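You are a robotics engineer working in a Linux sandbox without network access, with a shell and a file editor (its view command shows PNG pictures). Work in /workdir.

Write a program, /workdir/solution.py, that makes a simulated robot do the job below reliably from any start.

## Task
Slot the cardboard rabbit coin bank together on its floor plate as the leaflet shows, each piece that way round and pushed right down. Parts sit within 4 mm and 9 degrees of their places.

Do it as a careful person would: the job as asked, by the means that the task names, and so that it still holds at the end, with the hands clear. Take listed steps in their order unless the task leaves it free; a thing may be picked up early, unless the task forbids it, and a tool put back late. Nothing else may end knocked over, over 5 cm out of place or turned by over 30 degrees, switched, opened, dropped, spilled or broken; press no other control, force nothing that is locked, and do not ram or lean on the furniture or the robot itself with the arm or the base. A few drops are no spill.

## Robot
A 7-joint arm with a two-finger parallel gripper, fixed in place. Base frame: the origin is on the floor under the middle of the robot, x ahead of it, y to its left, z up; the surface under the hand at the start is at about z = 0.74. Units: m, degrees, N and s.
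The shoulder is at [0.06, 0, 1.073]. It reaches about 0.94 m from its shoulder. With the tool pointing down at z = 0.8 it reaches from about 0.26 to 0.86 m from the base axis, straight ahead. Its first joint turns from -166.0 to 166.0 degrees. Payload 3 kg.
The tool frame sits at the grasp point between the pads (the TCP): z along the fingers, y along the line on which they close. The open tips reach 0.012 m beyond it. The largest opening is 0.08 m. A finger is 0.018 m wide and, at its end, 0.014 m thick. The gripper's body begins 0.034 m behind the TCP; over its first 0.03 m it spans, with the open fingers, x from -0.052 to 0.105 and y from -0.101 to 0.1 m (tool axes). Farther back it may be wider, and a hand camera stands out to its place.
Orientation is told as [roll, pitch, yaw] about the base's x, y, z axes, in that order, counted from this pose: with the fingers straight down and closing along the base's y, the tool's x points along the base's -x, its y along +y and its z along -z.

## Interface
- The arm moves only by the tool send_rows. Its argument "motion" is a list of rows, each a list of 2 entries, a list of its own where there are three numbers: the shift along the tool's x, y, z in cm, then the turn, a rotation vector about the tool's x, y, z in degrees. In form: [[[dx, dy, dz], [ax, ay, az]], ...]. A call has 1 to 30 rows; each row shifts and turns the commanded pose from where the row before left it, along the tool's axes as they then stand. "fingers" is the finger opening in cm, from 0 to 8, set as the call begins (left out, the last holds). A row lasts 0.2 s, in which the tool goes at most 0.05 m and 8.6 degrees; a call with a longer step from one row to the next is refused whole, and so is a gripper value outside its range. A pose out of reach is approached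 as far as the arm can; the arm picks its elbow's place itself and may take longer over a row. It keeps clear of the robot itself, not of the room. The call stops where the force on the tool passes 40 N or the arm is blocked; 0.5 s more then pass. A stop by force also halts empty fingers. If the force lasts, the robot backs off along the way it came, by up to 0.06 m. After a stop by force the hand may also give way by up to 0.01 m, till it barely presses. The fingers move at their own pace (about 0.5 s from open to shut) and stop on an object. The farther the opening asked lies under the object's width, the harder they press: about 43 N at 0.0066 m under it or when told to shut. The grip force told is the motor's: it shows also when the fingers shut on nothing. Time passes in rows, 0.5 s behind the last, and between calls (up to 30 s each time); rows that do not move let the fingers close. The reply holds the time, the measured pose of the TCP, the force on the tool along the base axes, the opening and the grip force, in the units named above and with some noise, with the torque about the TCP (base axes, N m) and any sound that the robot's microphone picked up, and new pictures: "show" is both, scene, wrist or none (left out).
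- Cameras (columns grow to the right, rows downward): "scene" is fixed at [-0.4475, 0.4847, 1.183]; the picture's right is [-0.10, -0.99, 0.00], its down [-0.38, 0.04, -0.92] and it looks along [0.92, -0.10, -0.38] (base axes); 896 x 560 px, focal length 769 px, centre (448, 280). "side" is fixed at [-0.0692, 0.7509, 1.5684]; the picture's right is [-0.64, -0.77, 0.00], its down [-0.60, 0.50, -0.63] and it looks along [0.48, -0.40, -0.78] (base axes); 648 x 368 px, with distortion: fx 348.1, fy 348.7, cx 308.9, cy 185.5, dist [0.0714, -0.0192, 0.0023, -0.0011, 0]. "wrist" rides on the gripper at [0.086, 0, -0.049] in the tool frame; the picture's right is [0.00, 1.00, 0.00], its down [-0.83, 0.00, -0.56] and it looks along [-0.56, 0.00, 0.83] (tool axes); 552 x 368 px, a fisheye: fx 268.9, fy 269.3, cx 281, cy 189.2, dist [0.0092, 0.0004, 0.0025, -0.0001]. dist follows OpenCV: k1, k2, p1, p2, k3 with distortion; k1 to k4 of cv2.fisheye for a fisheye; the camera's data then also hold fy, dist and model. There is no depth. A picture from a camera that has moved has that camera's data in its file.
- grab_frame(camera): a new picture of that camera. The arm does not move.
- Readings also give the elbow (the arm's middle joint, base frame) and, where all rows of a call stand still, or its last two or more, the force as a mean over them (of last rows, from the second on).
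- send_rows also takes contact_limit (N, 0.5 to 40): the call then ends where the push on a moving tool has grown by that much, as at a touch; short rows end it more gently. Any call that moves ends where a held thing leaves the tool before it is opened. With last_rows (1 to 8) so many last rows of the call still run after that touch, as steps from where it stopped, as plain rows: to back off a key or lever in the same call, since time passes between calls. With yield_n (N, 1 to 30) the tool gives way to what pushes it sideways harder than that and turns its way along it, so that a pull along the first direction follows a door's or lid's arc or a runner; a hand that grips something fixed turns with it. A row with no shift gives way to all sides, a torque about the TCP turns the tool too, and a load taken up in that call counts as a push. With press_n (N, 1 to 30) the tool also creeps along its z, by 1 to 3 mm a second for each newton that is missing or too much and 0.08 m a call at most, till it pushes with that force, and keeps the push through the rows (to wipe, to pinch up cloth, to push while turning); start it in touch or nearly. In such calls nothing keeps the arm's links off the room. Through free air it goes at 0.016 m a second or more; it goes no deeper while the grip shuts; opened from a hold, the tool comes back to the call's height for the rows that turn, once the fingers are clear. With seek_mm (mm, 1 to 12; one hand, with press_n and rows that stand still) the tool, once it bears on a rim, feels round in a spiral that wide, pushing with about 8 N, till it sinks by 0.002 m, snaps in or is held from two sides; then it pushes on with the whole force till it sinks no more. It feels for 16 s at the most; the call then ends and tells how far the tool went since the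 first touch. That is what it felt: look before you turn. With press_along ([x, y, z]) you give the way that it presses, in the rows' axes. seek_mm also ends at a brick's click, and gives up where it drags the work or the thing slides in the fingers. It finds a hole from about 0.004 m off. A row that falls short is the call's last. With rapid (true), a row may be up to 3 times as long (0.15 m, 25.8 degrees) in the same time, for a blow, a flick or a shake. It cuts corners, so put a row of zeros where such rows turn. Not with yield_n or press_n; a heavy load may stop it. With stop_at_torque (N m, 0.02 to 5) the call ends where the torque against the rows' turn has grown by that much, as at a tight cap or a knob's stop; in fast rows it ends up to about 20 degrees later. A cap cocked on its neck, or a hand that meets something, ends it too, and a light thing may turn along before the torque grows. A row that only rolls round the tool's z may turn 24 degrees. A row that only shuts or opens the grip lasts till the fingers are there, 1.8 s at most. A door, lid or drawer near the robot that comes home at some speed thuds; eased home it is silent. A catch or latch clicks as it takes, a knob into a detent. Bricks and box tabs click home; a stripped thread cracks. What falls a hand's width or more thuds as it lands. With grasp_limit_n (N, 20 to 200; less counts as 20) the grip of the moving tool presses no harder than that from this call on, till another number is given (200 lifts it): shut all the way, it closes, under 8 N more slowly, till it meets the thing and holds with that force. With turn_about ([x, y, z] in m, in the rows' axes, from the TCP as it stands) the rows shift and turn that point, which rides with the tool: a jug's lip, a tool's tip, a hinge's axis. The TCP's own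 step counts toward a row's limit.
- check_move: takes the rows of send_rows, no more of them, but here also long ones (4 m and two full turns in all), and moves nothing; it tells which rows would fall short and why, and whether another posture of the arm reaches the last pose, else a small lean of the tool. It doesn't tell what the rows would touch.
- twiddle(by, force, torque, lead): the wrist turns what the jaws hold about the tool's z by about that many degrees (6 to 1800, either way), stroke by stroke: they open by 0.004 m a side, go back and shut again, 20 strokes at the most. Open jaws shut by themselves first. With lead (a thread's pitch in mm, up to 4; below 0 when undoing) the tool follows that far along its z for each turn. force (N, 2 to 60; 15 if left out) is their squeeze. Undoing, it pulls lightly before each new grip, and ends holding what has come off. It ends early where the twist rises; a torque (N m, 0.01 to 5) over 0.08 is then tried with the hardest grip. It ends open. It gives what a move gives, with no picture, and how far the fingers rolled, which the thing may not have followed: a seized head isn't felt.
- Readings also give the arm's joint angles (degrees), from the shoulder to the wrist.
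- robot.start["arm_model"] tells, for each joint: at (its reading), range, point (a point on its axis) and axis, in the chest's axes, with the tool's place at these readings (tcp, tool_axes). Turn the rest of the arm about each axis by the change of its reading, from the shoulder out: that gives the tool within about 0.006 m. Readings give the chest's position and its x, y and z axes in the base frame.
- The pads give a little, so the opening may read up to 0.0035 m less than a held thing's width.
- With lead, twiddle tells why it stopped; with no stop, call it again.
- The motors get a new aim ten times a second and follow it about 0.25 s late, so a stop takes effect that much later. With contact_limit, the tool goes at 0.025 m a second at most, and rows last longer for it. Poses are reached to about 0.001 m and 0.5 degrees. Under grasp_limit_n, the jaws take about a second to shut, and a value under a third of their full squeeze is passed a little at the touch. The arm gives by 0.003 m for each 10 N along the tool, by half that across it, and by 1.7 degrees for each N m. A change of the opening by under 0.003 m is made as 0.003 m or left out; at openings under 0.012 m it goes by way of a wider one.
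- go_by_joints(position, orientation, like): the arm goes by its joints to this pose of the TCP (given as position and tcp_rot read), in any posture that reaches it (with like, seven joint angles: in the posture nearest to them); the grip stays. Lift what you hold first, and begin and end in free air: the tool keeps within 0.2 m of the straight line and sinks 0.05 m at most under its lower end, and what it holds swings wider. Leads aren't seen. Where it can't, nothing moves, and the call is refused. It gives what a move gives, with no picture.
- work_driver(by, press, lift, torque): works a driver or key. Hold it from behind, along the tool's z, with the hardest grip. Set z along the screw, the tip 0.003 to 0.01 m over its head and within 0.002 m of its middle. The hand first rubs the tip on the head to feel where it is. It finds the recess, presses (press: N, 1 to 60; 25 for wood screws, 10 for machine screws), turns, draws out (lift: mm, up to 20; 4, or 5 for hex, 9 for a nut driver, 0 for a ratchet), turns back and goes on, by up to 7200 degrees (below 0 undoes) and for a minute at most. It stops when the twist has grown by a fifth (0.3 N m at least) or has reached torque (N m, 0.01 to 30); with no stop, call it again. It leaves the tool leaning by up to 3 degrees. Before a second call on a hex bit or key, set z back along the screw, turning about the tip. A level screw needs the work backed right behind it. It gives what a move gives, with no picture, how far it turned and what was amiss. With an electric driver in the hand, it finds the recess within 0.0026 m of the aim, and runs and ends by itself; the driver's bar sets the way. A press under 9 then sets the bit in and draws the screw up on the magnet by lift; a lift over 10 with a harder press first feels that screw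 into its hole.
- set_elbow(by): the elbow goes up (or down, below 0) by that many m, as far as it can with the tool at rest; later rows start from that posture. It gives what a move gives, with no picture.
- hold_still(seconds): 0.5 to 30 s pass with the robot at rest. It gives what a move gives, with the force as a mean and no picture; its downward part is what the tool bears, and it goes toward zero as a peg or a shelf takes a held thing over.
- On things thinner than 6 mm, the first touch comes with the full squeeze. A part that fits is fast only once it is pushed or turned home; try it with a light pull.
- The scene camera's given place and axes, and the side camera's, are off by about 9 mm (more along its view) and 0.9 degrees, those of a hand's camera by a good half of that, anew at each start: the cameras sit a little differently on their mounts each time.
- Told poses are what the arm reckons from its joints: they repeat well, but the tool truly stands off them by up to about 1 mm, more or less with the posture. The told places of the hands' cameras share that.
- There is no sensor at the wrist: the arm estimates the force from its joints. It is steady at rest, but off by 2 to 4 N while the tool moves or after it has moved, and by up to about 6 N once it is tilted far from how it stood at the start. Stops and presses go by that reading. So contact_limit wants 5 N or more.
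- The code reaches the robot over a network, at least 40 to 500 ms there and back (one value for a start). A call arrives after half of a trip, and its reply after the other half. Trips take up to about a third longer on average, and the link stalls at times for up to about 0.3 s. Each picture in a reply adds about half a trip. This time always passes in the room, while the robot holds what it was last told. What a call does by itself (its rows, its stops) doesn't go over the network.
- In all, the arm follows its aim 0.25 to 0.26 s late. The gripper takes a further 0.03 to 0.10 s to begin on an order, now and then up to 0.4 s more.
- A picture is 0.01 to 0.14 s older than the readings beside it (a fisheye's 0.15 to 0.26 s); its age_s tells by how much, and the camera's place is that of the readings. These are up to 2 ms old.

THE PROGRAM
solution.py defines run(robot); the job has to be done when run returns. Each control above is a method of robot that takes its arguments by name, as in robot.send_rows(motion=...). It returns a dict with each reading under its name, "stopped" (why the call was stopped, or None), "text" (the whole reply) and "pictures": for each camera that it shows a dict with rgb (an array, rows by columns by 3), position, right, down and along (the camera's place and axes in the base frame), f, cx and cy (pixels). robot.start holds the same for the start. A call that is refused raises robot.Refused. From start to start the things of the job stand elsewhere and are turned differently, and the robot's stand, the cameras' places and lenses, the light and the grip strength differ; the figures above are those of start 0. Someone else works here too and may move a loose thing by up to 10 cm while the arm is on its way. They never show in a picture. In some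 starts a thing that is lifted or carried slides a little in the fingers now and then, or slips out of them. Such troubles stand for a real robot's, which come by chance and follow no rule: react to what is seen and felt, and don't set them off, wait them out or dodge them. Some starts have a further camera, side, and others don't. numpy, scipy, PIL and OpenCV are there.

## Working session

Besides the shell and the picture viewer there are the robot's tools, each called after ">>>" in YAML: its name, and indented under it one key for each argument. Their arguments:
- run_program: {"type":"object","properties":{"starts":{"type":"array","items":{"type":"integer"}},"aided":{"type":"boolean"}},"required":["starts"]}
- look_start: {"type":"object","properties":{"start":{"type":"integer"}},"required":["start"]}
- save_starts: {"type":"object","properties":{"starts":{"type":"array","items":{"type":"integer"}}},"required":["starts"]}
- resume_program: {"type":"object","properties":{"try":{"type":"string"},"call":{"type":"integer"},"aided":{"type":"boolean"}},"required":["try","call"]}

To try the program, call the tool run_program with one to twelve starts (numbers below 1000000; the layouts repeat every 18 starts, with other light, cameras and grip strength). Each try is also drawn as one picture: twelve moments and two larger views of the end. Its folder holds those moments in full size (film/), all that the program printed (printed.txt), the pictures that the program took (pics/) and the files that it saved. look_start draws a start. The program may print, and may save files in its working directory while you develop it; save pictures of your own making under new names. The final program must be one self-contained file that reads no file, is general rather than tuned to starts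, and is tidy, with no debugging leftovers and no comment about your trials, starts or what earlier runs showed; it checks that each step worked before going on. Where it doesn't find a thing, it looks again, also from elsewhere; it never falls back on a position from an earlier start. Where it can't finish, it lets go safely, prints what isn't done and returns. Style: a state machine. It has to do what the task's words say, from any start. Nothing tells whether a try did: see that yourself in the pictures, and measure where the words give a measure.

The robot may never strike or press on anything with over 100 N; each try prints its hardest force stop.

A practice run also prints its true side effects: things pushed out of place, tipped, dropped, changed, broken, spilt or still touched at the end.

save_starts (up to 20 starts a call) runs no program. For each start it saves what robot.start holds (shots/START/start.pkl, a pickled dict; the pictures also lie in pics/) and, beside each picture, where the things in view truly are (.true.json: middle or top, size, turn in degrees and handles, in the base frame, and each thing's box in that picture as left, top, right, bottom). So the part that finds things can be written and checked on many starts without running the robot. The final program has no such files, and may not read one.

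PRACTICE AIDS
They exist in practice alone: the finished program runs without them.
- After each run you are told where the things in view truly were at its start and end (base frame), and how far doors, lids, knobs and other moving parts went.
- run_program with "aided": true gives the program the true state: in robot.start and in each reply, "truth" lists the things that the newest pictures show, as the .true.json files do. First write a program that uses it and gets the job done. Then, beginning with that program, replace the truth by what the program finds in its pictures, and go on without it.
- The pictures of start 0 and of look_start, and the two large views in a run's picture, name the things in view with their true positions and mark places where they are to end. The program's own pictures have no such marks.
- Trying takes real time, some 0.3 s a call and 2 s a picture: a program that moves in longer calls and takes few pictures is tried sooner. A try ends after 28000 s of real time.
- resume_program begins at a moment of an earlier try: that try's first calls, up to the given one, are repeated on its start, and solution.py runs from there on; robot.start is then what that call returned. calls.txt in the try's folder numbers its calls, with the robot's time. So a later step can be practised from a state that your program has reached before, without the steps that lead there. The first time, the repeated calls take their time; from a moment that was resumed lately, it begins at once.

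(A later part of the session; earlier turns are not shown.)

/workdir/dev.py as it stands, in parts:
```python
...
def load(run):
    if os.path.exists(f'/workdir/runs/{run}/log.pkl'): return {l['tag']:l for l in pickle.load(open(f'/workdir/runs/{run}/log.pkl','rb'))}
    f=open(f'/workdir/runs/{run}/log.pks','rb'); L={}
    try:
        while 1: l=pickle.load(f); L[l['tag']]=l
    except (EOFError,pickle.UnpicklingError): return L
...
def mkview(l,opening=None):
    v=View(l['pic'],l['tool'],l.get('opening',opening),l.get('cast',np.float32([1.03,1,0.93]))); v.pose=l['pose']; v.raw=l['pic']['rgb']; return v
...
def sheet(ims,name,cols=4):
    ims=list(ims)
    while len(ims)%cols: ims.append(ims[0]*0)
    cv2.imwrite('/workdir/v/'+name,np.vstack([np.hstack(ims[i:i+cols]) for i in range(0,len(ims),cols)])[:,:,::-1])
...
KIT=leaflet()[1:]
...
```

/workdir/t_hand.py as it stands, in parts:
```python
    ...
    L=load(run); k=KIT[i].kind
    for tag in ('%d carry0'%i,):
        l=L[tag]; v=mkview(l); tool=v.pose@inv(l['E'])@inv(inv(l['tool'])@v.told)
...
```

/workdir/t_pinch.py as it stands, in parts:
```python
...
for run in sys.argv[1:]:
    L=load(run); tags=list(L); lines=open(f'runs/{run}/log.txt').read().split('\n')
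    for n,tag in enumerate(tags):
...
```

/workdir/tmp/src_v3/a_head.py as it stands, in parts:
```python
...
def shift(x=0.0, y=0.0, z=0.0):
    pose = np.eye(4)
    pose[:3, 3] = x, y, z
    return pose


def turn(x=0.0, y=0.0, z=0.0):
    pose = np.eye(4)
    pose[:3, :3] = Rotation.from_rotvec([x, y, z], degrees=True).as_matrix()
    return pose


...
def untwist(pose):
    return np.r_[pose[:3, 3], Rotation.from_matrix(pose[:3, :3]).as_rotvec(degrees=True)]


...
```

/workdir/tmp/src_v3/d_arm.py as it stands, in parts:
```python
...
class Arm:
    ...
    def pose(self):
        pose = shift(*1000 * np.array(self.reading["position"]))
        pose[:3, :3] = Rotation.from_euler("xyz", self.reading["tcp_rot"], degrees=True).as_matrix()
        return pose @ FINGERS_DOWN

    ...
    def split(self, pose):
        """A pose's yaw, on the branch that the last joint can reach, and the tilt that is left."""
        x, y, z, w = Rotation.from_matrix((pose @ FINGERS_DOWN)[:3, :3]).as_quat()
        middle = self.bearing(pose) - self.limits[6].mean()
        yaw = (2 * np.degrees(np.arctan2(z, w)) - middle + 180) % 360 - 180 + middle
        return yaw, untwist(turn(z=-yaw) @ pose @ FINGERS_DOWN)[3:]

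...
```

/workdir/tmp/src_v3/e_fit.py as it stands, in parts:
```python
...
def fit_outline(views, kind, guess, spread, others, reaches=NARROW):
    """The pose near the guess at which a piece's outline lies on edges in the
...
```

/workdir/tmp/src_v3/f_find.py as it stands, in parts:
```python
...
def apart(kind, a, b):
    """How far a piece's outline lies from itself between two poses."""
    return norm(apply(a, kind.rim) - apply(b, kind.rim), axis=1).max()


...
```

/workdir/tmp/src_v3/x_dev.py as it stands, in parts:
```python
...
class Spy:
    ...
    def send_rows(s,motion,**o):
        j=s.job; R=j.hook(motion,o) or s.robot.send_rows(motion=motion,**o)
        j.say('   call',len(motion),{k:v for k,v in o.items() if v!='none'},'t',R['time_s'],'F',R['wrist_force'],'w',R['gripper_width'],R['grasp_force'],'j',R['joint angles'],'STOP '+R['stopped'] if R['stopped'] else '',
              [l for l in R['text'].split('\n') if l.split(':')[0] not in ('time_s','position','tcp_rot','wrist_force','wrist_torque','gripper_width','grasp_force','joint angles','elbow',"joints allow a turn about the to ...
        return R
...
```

>>> resume_program:
  try: "022_start0"
  call: 138
  aided: true

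```text
start 0: the program ran to its end; ended at 620 s after 5 calls; force stops 0; side effects: none; picture: runs/024_start0/film.png
truly, at the start (base frame, m): rabbit flank middle [0.341, 0.597, 0.789], turned -45.0 degrees; rabbit flank middle [0.238, 0.699, 0.789], turned -45.0 degrees; rabbit chest middle [0.599, 0.339, 0.804], turned -45.0 degrees; rabbit rump middle [0.698, 0.24, 0.797], turned -45.0 degrees; hind foot middle [0.185, 0.413, 0.763], turned -45.0 degrees; hind foot middle [0.115, 0.484, 0.763], turned -45.0 degrees; rabbit tail middle [0.242, 0.469, 0.771], turned -45.0 degrees; front paw middle [0.412, 0.187, 0.768], turned -45.0 degrees; front paw middle [0.475, 0.123, 0.768], turned -45.0 degrees; rabbit carrot middle [0.15, 0.561, 0.763], turned -45.0 degrees; rabbit muzzle middle [0.288, 0.537, 0.788], turned -45.0 degrees; rabbit face middle [0.199, 0.625, 0.783], turned -45.0 degrees; whisker piece middle [0.56, 0.151, 0.765], turned -45.0 degrees; rabbit ear middle [0.542, 0.282, 0.793], turned -45.0 degrees; rabbit ear middle [0.602, 0.222, 0.793], turned -45.0 degrees; slotted rabbit back middle [0.472, 0.24, 0.759], turned -45.0 degrees
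truly, at the end (base frame, m): rabbit flank middle [0.303, 0.301, 0.805], turned 3.0 degrees; rabbit flank middle [0.435, 0.428, 0.788], turned -44.0 degrees; rabbit chest middle [0.599, 0.339, 0.804], turned -45.0 degrees; rabbit rump middle [0.698, 0.24, 0.797], turned -45.0 degrees; hind foot middle [0.185, 0.413, 0.763], turned -45.0 degrees; hind foot middle [0.115, 0.484, 0.763], turned -45.0 degrees; rabbit tail middle [0.242, 0.469, 0.771], turned -45.0 degrees; front paw middle [0.412, 0.187, 0.768], turned -45.0 degrees; front paw middle [0.475, 0.123, 0.768], turned -45.0 degrees; rabbit carrot middle [0.15, 0.561, 0.763], turned -45.0 degrees; rabbit muzzle middle [0.288, 0.537, 0.788], turned -45.0 degrees; rabbit face middle [0.199, 0.625, 0.783], turned -45.0 degrees; whisker piece middle [0.56, 0.151, 0.765], turned -45.0 degrees; rabbit ear middle [0.542, 0.282, 0.793], turned -45.0 degrees; rabbit ear middle [0.602, 0.222, 0.793], turned -45.0 degrees; slotted rabbit back middle [0.472, 0.24, 0.759], turned -45.0 degrees
[0.3155, 0.3052, 0.8271] [0.2, -40.2, -164.7] [1.6, -0.9, 0.4] 0.065 None
[0.3155, 0.3052, 0.8271] [0.2, -40.2, -164.7] [1.6, -0.9, 0.4] 0.0739 None
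[0.3207, 0.306, 0.8331] [0.2, -40.2, -164.7] [1.0, 0.0, -1.0] 0.0739 None
[0.3306, 0.3092, 0.8447] [0.2, -40.2, -164.7] [0.1, 0.7, 0.6] 0.0739 None
[0.3448, 0.3135, 0.8629] [0.2, -40.2, -164.7] [-1.4, 3.7, -0.5] 0.0739 None
```

>>> resume_program:
  try: "022_start3"
  call: 322
  aided: true

```text
start 3: the program ran to its end; ended at 1127 s after 5 calls; force stops 0; side effects: none; picture: runs/025_start3/film.png
truly, at the start (base frame, m): rabbit flank middle [0.341, 0.597, 0.789], turned -45.0 degrees; rabbit flank middle [0.238, 0.699, 0.789], turned -45.0 degrees; rabbit chest middle [0.599, 0.339, 0.804], turned -45.0 degrees; rabbit rump middle [0.698, 0.24, 0.797], turned -45.0 degrees; hind foot middle [0.185, 0.413, 0.763], turned -45.0 degrees; hind foot middle [0.115, 0.484, 0.763], turned -45.0 degrees; rabbit tail middle [0.242, 0.469, 0.771], turned -45.0 degrees; front paw middle [0.412, 0.187, 0.768], turned -45.0 degrees; front paw middle [0.475, 0.123, 0.768], turned -45.0 degrees; rabbit carrot middle [0.15, 0.561, 0.763], turned -45.0 degrees; rabbit muzzle middle [0.288, 0.537, 0.788], turned -45.0 degrees; rabbit face middle [0.199, 0.625, 0.783], turned -45.0 degrees; whisker piece middle [0.56, 0.151, 0.765], turned -45.0 degrees; rabbit ear middle [0.542, 0.282, 0.793], turned -45.0 degrees; rabbit ear middle [0.602, 0.222, 0.793], turned -45.0 degrees; slotted rabbit back middle [0.472, 0.24, 0.759], turned -45.0 degrees
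truly, at the end (base frame, m): rabbit flank middle [0.398, 0.389, 0.788], turned -45.0 degrees; rabbit flank middle [0.436, 0.427, 0.788], turned -45.0 degrees; rabbit chest middle [0.386, 0.44, 0.81], turned -135.0 degrees; rabbit rump middle [0.439, 0.385, 0.803], turned -135.0 degrees; hind foot middle [0.411, 0.487, 0.769], turned -45.0 degrees; hind foot middle [0.338, 0.414, 0.769], turned -45.0 degrees; rabbit tail middle [0.451, 0.374, 0.829], turned -45.0 degrees; front paw middle [0.401, 0.476, 0.802], turned -45.0 degrees; front paw middle [0.349, 0.424, 0.802], turned -45.0 degrees; rabbit carrot middle [0.367, 0.456, 0.812], turned 45.0 degrees; rabbit muzzle middle [0.372, 0.454, 0.849], turned -45.0 degrees; rabbit face middle [0.375, 0.451, 0.87], turned -139.0 degrees; whisker piece middle [0.357, 0.469, 0.854], turned -136.0 degrees; rabbit ear middle [0.326, 0.271, 0.749], turned 72.0 degrees; rabbit ear middle [0.391, 0.459, 0.915], turned -46.0 degrees; slotted rabbit back middle [0.412, 0.413, 0.823], turned 135.0 degrees
[0.2967, 0.2762, 0.8053] [-41.0, 58.2, -81.3] [-2.2, 5.4, -0.3] 0.0287 None
[0.2967, 0.2762, 0.8053] [-40.8, 58.7, -81.2] [-2.2, 5.8, -0.8] 0.0378 None
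[0.3021, 0.2718, 0.8081] [-40.8, 58.7, -81.2] [-2.5, 5.3, -1.5] 0.0378 None
[0.3139, 0.2628, 0.8151] [-40.8, 58.7, -81.2] [-2.9, 7.0, -1.0] 0.0378 None
[0.3317, 0.2501, 0.8245] [-40.8, 58.7, -81.2] [-2.9, 6.8, -0.5] 0.0378 None
```

```bash
cd /workdir && python -c "
import cv2,numpy as np
cv2.imwrite('v/x.png',np.vstack([cv2.imread('runs/024_start0/steps.png')[:368],cv2.imread('runs/025_start3/steps.png')]))"; python - <<'E'
from dev import *
L=load('022_start0'); ims=[]
for t in [t for t in L if 'search' in t][-50:][:6]: print(t,L[t]['time'])
tags=[t for t in L if L[t]['time']>613][:6]
sheet([L[t]['pic']['rgb'] for t in tags],'y.png',3)
E
```

```text
1 search37 666.2
1 search38 669.2
1 search39 672.6
1 search40 702.8
1 search41 705.8
1 search42 708.9
```

View /workdir/v/x.png

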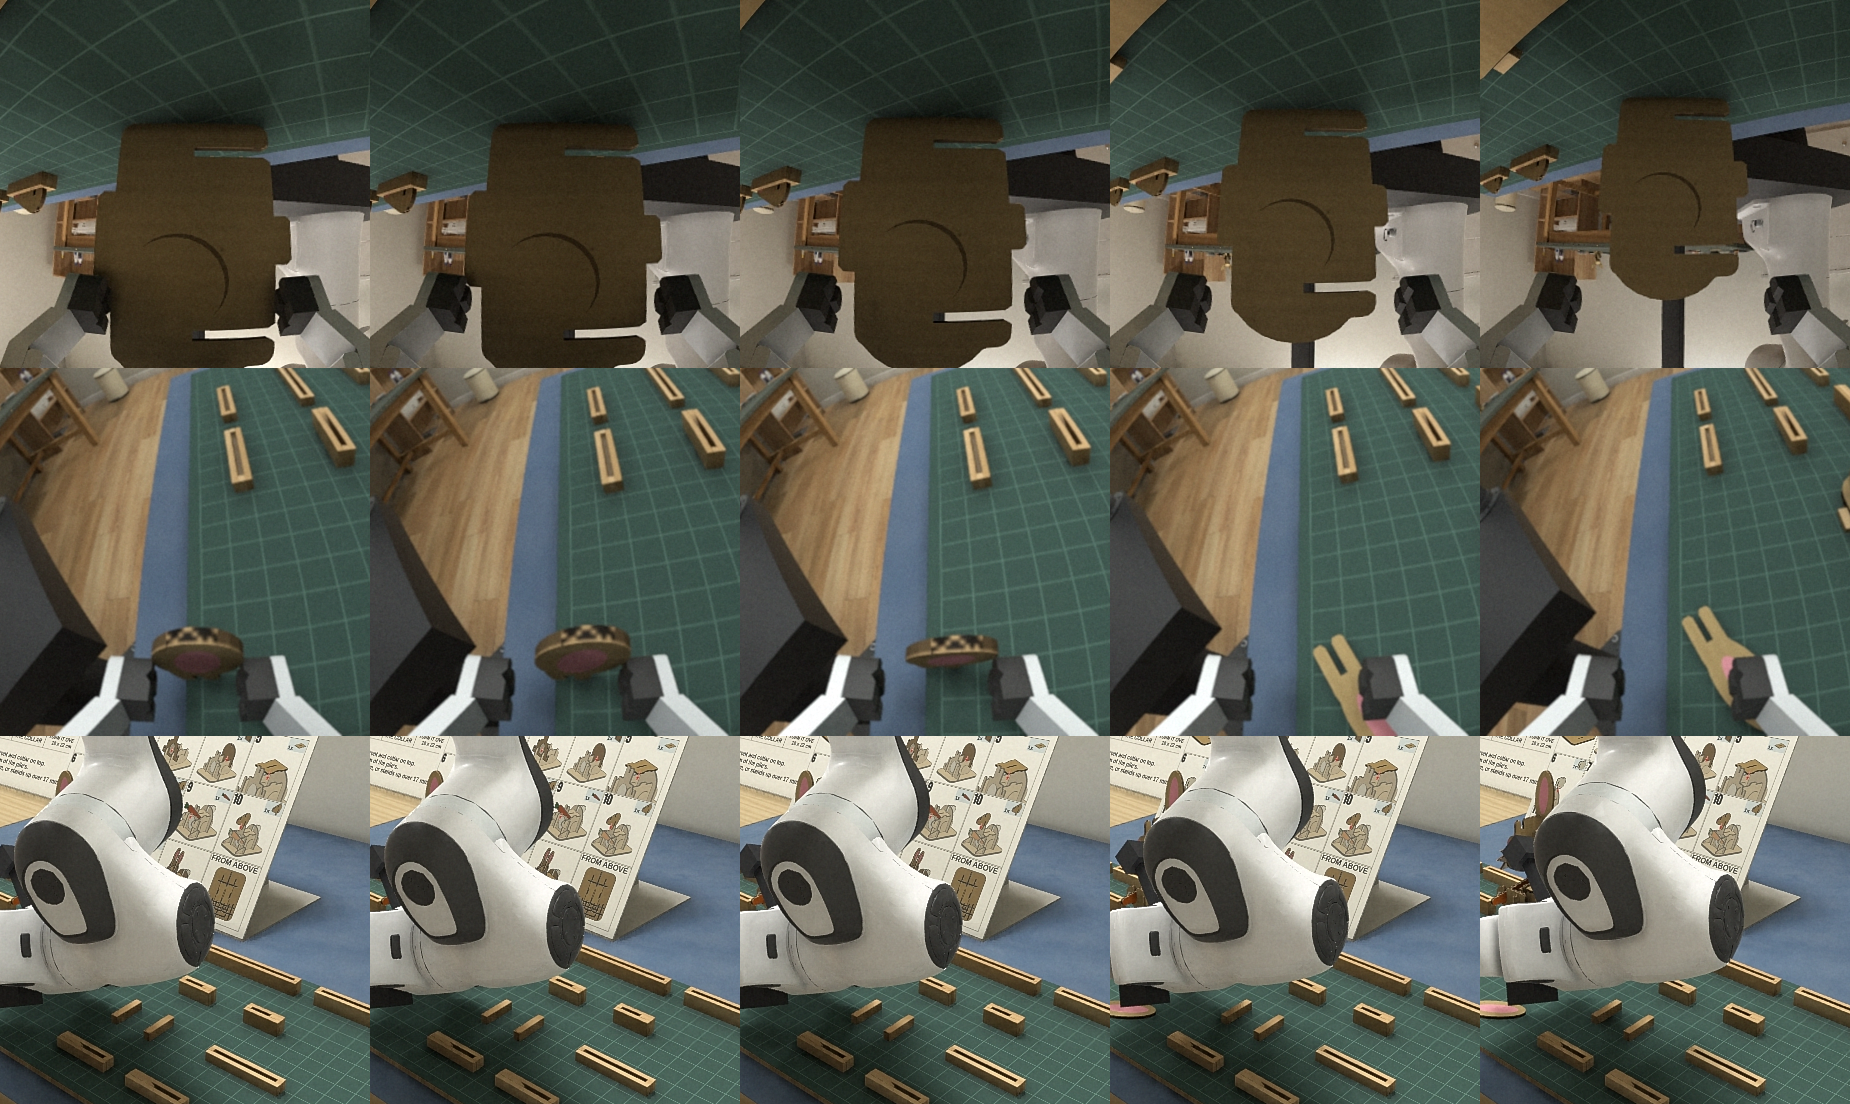

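View /workdir/v/y.png

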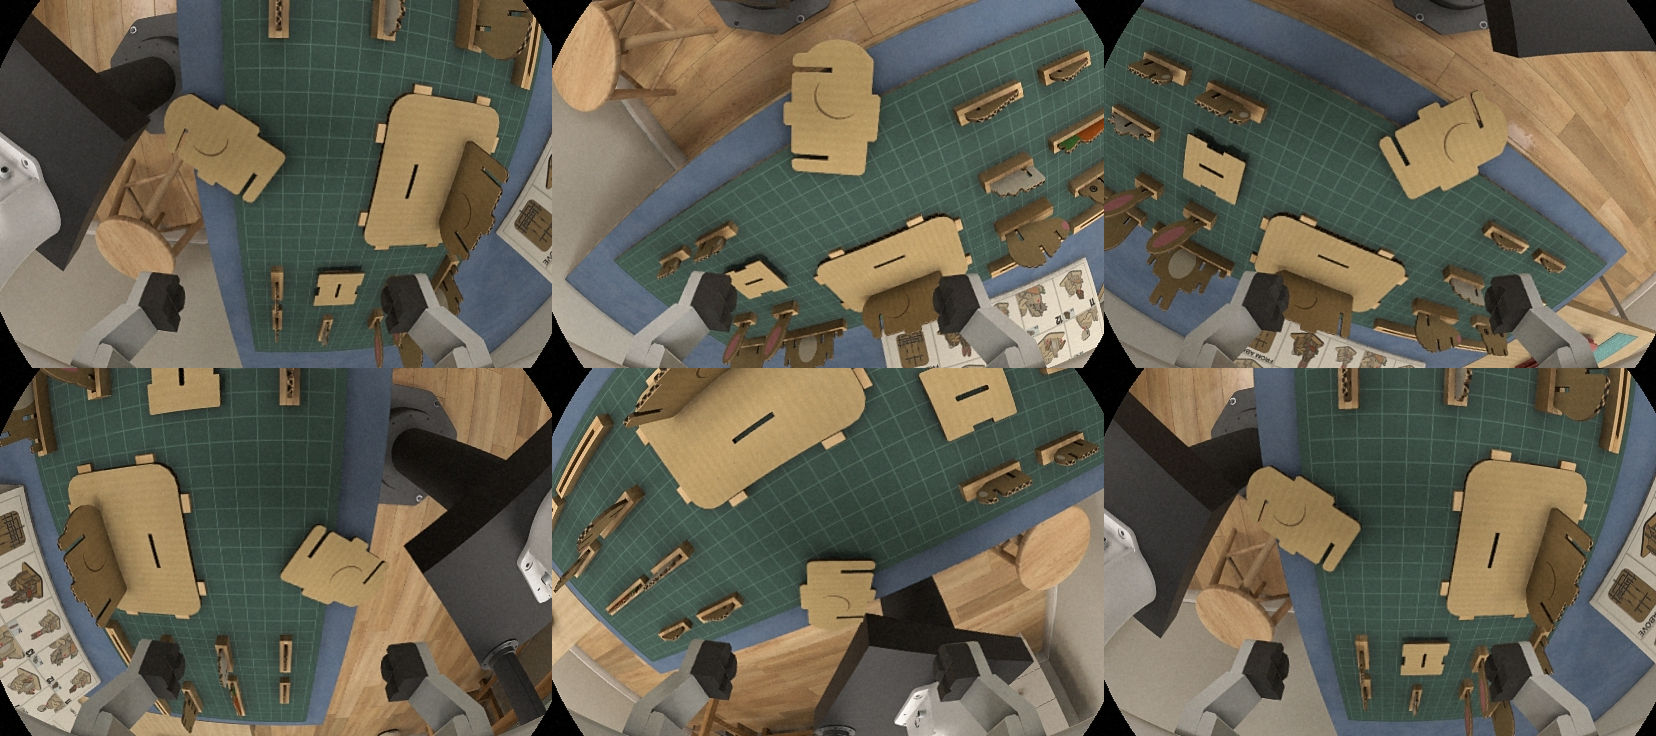

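```bash
cd /workdir && sed -n 138,146p runs/022_start0/calls.txt; grep -v "   pic" runs/022_start0/log.txt | grep -A9 "t 611.7" | cut -c1-170; cat > solution.py <<'E'
def run(robot):
    r=robot.send_rows(motion=[[[0,0,0],[0,0,0]]],show='both'); print(r['position'],r['tcp_rot'])
E
```

```text
138 610.6 s send_rows
139 611.7 s send_rows
140 613.6 s send_rows
141 614.9 s send_rows
142 617.5 s go_by_joints
143 624.4 s send_rows
144 626.3 s send_rows
145 629.4 s send_rows
146 632.6 s send_rows
   call 1 {'fingers': np.float64(7.4)} t 611.7 F [1.6, -0.8, 0.5] w 0.0739 0.0 j [89.4, 30.7, -46.6, 128.6, 37.9, 76.0, -181.0]  
   call 6 {} t 613.6 F [0.4, 2.3, 0.0] w 0.0739 0.1 j [88.1, 29.7, -48.8, 123.7, 34.8, 81.3, -179.5]  
== miss near flank
== search near flank
   call 3 {} t 614.9 F [-0.7, 0.3, 0.0] w 0.0739 0.0 j [95.0, 15.0, -56.9, 122.3, 24.6, 89.8, -169.9]  
   joints
   call 30 {'fingers': 8} t 624.4 F [2.4, 0.2, 1.8] w 0.08 0.1 j [-2.8, -23.1, 65.1, 155.0, 30.0, 38.5, 59.1]  
   call 6 {'show': 'wrist', 'fingers': 8} t 626.3 F [1.7, 2.7, 1.0] w 0.08 0.0 j [-5.2, -23.4, 67.5, 154.6, 36.1, 40.4, 76.2]  
   call 11 {'show': 'wrist', 'fingers': 8} t 629.4 F [0.4, 1.0, 1.9] w 0.08 0.0 j [11.7, -25.1, 49.7, 162.3, 31.9, 39.7, 18.0]  
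   call 12 {'show': 'wrist', 'fingers': 8} t 632.6 F [-2.0, 0.1, 1.9] w 0.08 0.1 j [18.9, -21.7, 33.5, 164.1, 19.5, 36.8, -40.6]  
```

>>> resume_program:
  try: "022_start0"
  call: 141
  aided: true

```text
start 0: the program ran to its end; ended at 616 s after 1 calls; force stops 0; side effects: none; picture: runs/026_start0/film.png
truly, at the start (base frame, m): rabbit flank middle [0.341, 0.597, 0.789], turned -45.0 degrees; rabbit flank middle [0.238, 0.699, 0.789], turned -45.0 degrees; rabbit chest middle [0.599, 0.339, 0.804], turned -45.0 degrees; rabbit rump middle [0.698, 0.24, 0.797], turned -45.0 degrees; hind foot middle [0.185, 0.413, 0.763], turned -45.0 degrees; hind foot middle [0.115, 0.484, 0.763], turned -45.0 degrees; rabbit tail middle [0.242, 0.469, 0.771], turned -45.0 degrees; front paw middle [0.412, 0.187, 0.768], turned -45.0 degrees; front paw middle [0.475, 0.123, 0.768], turned -45.0 degrees; rabbit carrot middle [0.15, 0.561, 0.763], turned -45.0 degrees; rabbit muzzle middle [0.288, 0.537, 0.788], turned -45.0 degrees; rabbit face middle [0.199, 0.625, 0.783], turned -45.0 degrees; whisker piece middle [0.56, 0.151, 0.765], turned -45.0 degrees; rabbit ear middle [0.542, 0.282, 0.793], turned -45.0 degrees; rabbit ear middle [0.602, 0.222, 0.793], turned -45.0 degrees; slotted rabbit back middle [0.472, 0.24, 0.759], turned -45.0 degrees
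truly, at the end (base frame, m): rabbit flank middle [0.237, 0.281, 0.747], turned -168.0 degrees; rabbit flank middle [0.435, 0.428, 0.788], turned -44.0 degrees; rabbit chest middle [0.599, 0.339, 0.804], turned -45.0 degrees; rabbit rump middle [0.698, 0.24, 0.797], turned -45.0 degrees; hind foot middle [0.185, 0.413, 0.763], turned -45.0 degrees; hind foot middle [0.115, 0.484, 0.763], turned -45.0 degrees; rabbit tail middle [0.242, 0.469, 0.771], turned -45.0 degrees; front paw middle [0.412, 0.187, 0.768], turned -45.0 degrees; front paw middle [0.475, 0.123, 0.768], turned -45.0 degrees; rabbit carrot middle [0.15, 0.561, 0.763], turned -45.0 degrees; rabbit muzzle middle [0.288, 0.537, 0.788], turned -45.0 degrees; rabbit face middle [0.199, 0.625, 0.783], turned -45.0 degrees; whisker piece middle [0.56, 0.151, 0.765], turned -45.0 degrees; rabbit ear middle [0.542, 0.282, 0.793], turned -45.0 degrees; rabbit ear middle [0.602, 0.222, 0.793], turned -45.0 degrees; slotted rabbit back middle [0.472, 0.24, 0.759], turned -45.0 degrees
[0.3438, 0.3133, 0.9695] [0.2, -40.2, -164.7]
```

```bash
cd /workdir && cat > t_hold.py <<'E'
from dev import *
import sys
for i in (4,13):
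  for run in sorted(os.listdir('runs')):
    if not run.startswith(('023','013','022')): continue
    L=load(run); t='%d carry0'%i
    if t not in L or L[t]['hold'] is None: continue
    l=L[t]; k=KIT[i].kind; v=mkview(l); tool=v.pose@inv(l['E'])@inv(inv(l['tool'])@v.told); P=tool@l['hold']
    sp=(2,.3,2,3,3,.3) 
    Q,sh=max((fit_outline([v],k,tool@shift(z=d)@turn(y=a)@l['hold'],FREE,[],WIDE) for a in (0,-10,10) for d in (0,4)),key=lambda f:f[1])
    lines=open(f'runs/{run}/log.txt').read().split('\n'); at=lines.index('   pic '+t); low=[x.split()[-1] for x in lines[at:at+20] if x.startswith('   lower')]
    print(run,KIT[i].name,'%.2f'%sh,untwist(inv(tool)@Q@inv(l['hold'])).round(1),'apart %.1f'%apart(k,P,Q),low)
E
python t_hold.py
```

```text
013_start100 back 0.93 [-0.1  0.2  0.6 -0.8 -0.1  0. ] apart 1.1 ['0.62']
013_start101 back 0.97 [ 0.1 -0.1 -0.5  0.4  0.1  0.3] apart 0.8 ['0.1']
013_start103 back 0.90 [ 0.7 -0.1  0.2 -0.5  0.3  0. ] apart 1.1 ['0.75']
013_start112 back 0.94 [-0.2  0.  -0.9 -0.1 -0.3 -0.7] apart 1.5 ['-0.4']
022_start1 back 0.89 [-0.6  0.  -0.  -0.4  0.3  0.2] apart 0.7 ['0.69']
022_start3 back 0.85 [-1.2 -0.1 -0.4 -1.   0.4  0.4] apart 1.7 ['0.05']
022_start4 back 0.88 [-0.5 -0.3  0.9 -0.1  2.   0. ] apart 3.0 ['4.1', '2.6', '4.1', '4.2', '4.8', '3.7']
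022_start7 back 0.95 [ 0.1 -0.4  0.7 -0.4  0.2  0.4] apart 1.3 ['0.71']
023_start400 back 0.94 [-0.   0.1 -0.2  0.2  0.2 -0.1] apart 0.3 ['0.25']
023_start401 back 0.95 [-0.   0.3 -0.2 -0.3  0.4 -0.2] apart 0.7 ['0.38']
023_start402 back 0.94 [0.3 0.1 0.1 0.2 0.2 0.2] apart 0.5 ['0.19']
023_start403 back 0.91 [ 1.   0.1  0.3 -0.9  0.4  0.3] apart 1.7 ['0.66']
023_start404 back 0.90 [-0.8  0.2  0.6 -1.2  0.3 -0.2] apart 1.8 ['0.56']
023_start405 back 0.95 [-0.8 -0.1 -0.5 -0.8  0.6  0. ] apart 1.3 ['0.23']
023_start406 back 0.86 [-1.2  0.2  1.3 -0.1  4.5 -0.3] apart 5.9 ['1.17']
023_start407 back 0.89 [ 0.3  0.4  0.2 -0.3  0.1  0.2] apart 0.8 ['0.35']
023_start408 back 0.89 [ 0.4 -0.1  0.4 -1.2 -0.4  0.2] apart 1.2 ['1.03']
023_start409 back 0.93 [-0.7  0.3  0.4 -0.2  4.7  0. ] apart 5.2 ['4.19', '6.09', '4.69', '4.69', '4.69', '0.99']
023_start410 back 0.87 [-0.5  0.1 -0.1 -1.3  0.3  0.2] apart 1.0 ['0.54']
023_start411 back 0.96 [-0.1 -0.3  0.3  0.1 -0.1  0.3] apart 0.7 ['0.2']
013_start100 whiskers 0.75 [ 0.8 -0.2 -1.4  0.2  2.9  0.2] apart 2.7 ['-2.05']
013_start103 whiskers 0.76 [ 1.2  0.5 -1.  -0.2  1.5 -0.1] apart 2.4 ['-1.53']
013_start112 whiskers 0.73 [ 1.3  0.6 -1.4  1.3  1.2  0.7] apart 3.0 ['-1.77']
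022_start3 whiskers 0.68 [0.  1.  0.8 1.8 1.3 0.2] apart 2.0 ['-1.8']
022_start7 whiskers 0.73 [-0.2  0.7 -0.6 -0.8  4.2 -1.1] apart 2.8 ['-1.91']
023_start400 whiskers 0.70 [ 1.1  0.2 -0.4  0.8  0.3 -0.8] apart 1.7 ['-1.85']
023_start401 whiskers 0.71 [ 1.4  0.7 -0.4  0.8 -0.1  0.7] apart 2.1 ['-1.62']
023_start402 whiskers 0.75 [ 0.3  0.2 -0.2 -0.3  0.8 -0.8] apart 1.2 ['-1.8']
023_start403 whiskers 0.75 [ 1.2  0.2 -1.7  1.   1.1 -0.1] apart 2.8 ['-1.91']
023_start404 whiskers 0.72 [-0.9  0.1 -1.  -0.5  5.1 -0.6] apart 2.3 ['-2.19']
023_start405 whiskers 0.75 [ 1.9  0.6 -1.3  0.6  1.1  0.2] apart 3.0 ['-2.12']
023_start408 whiskers 0.80 [ 1.  -0.1 -1.3 -1.7  2.   0.3] apart 2.9 ['-1.77']
023_start409 whiskers 0.68 [ 0.6  0.  -1.2 -0.2  4.6  0.2] apart 3.1 ['-1.61']
023_start410 whiskers 0.79 [ 1.5  0.  -1.3  0.1  1.7 -0.2] apart 2.8 ['-2.12']
023_start411 whiskers 0.73 [ 4.8  0.1 -1.4  0.5 -3.7 -0.1] apart 5.3 ['-1.85']
```

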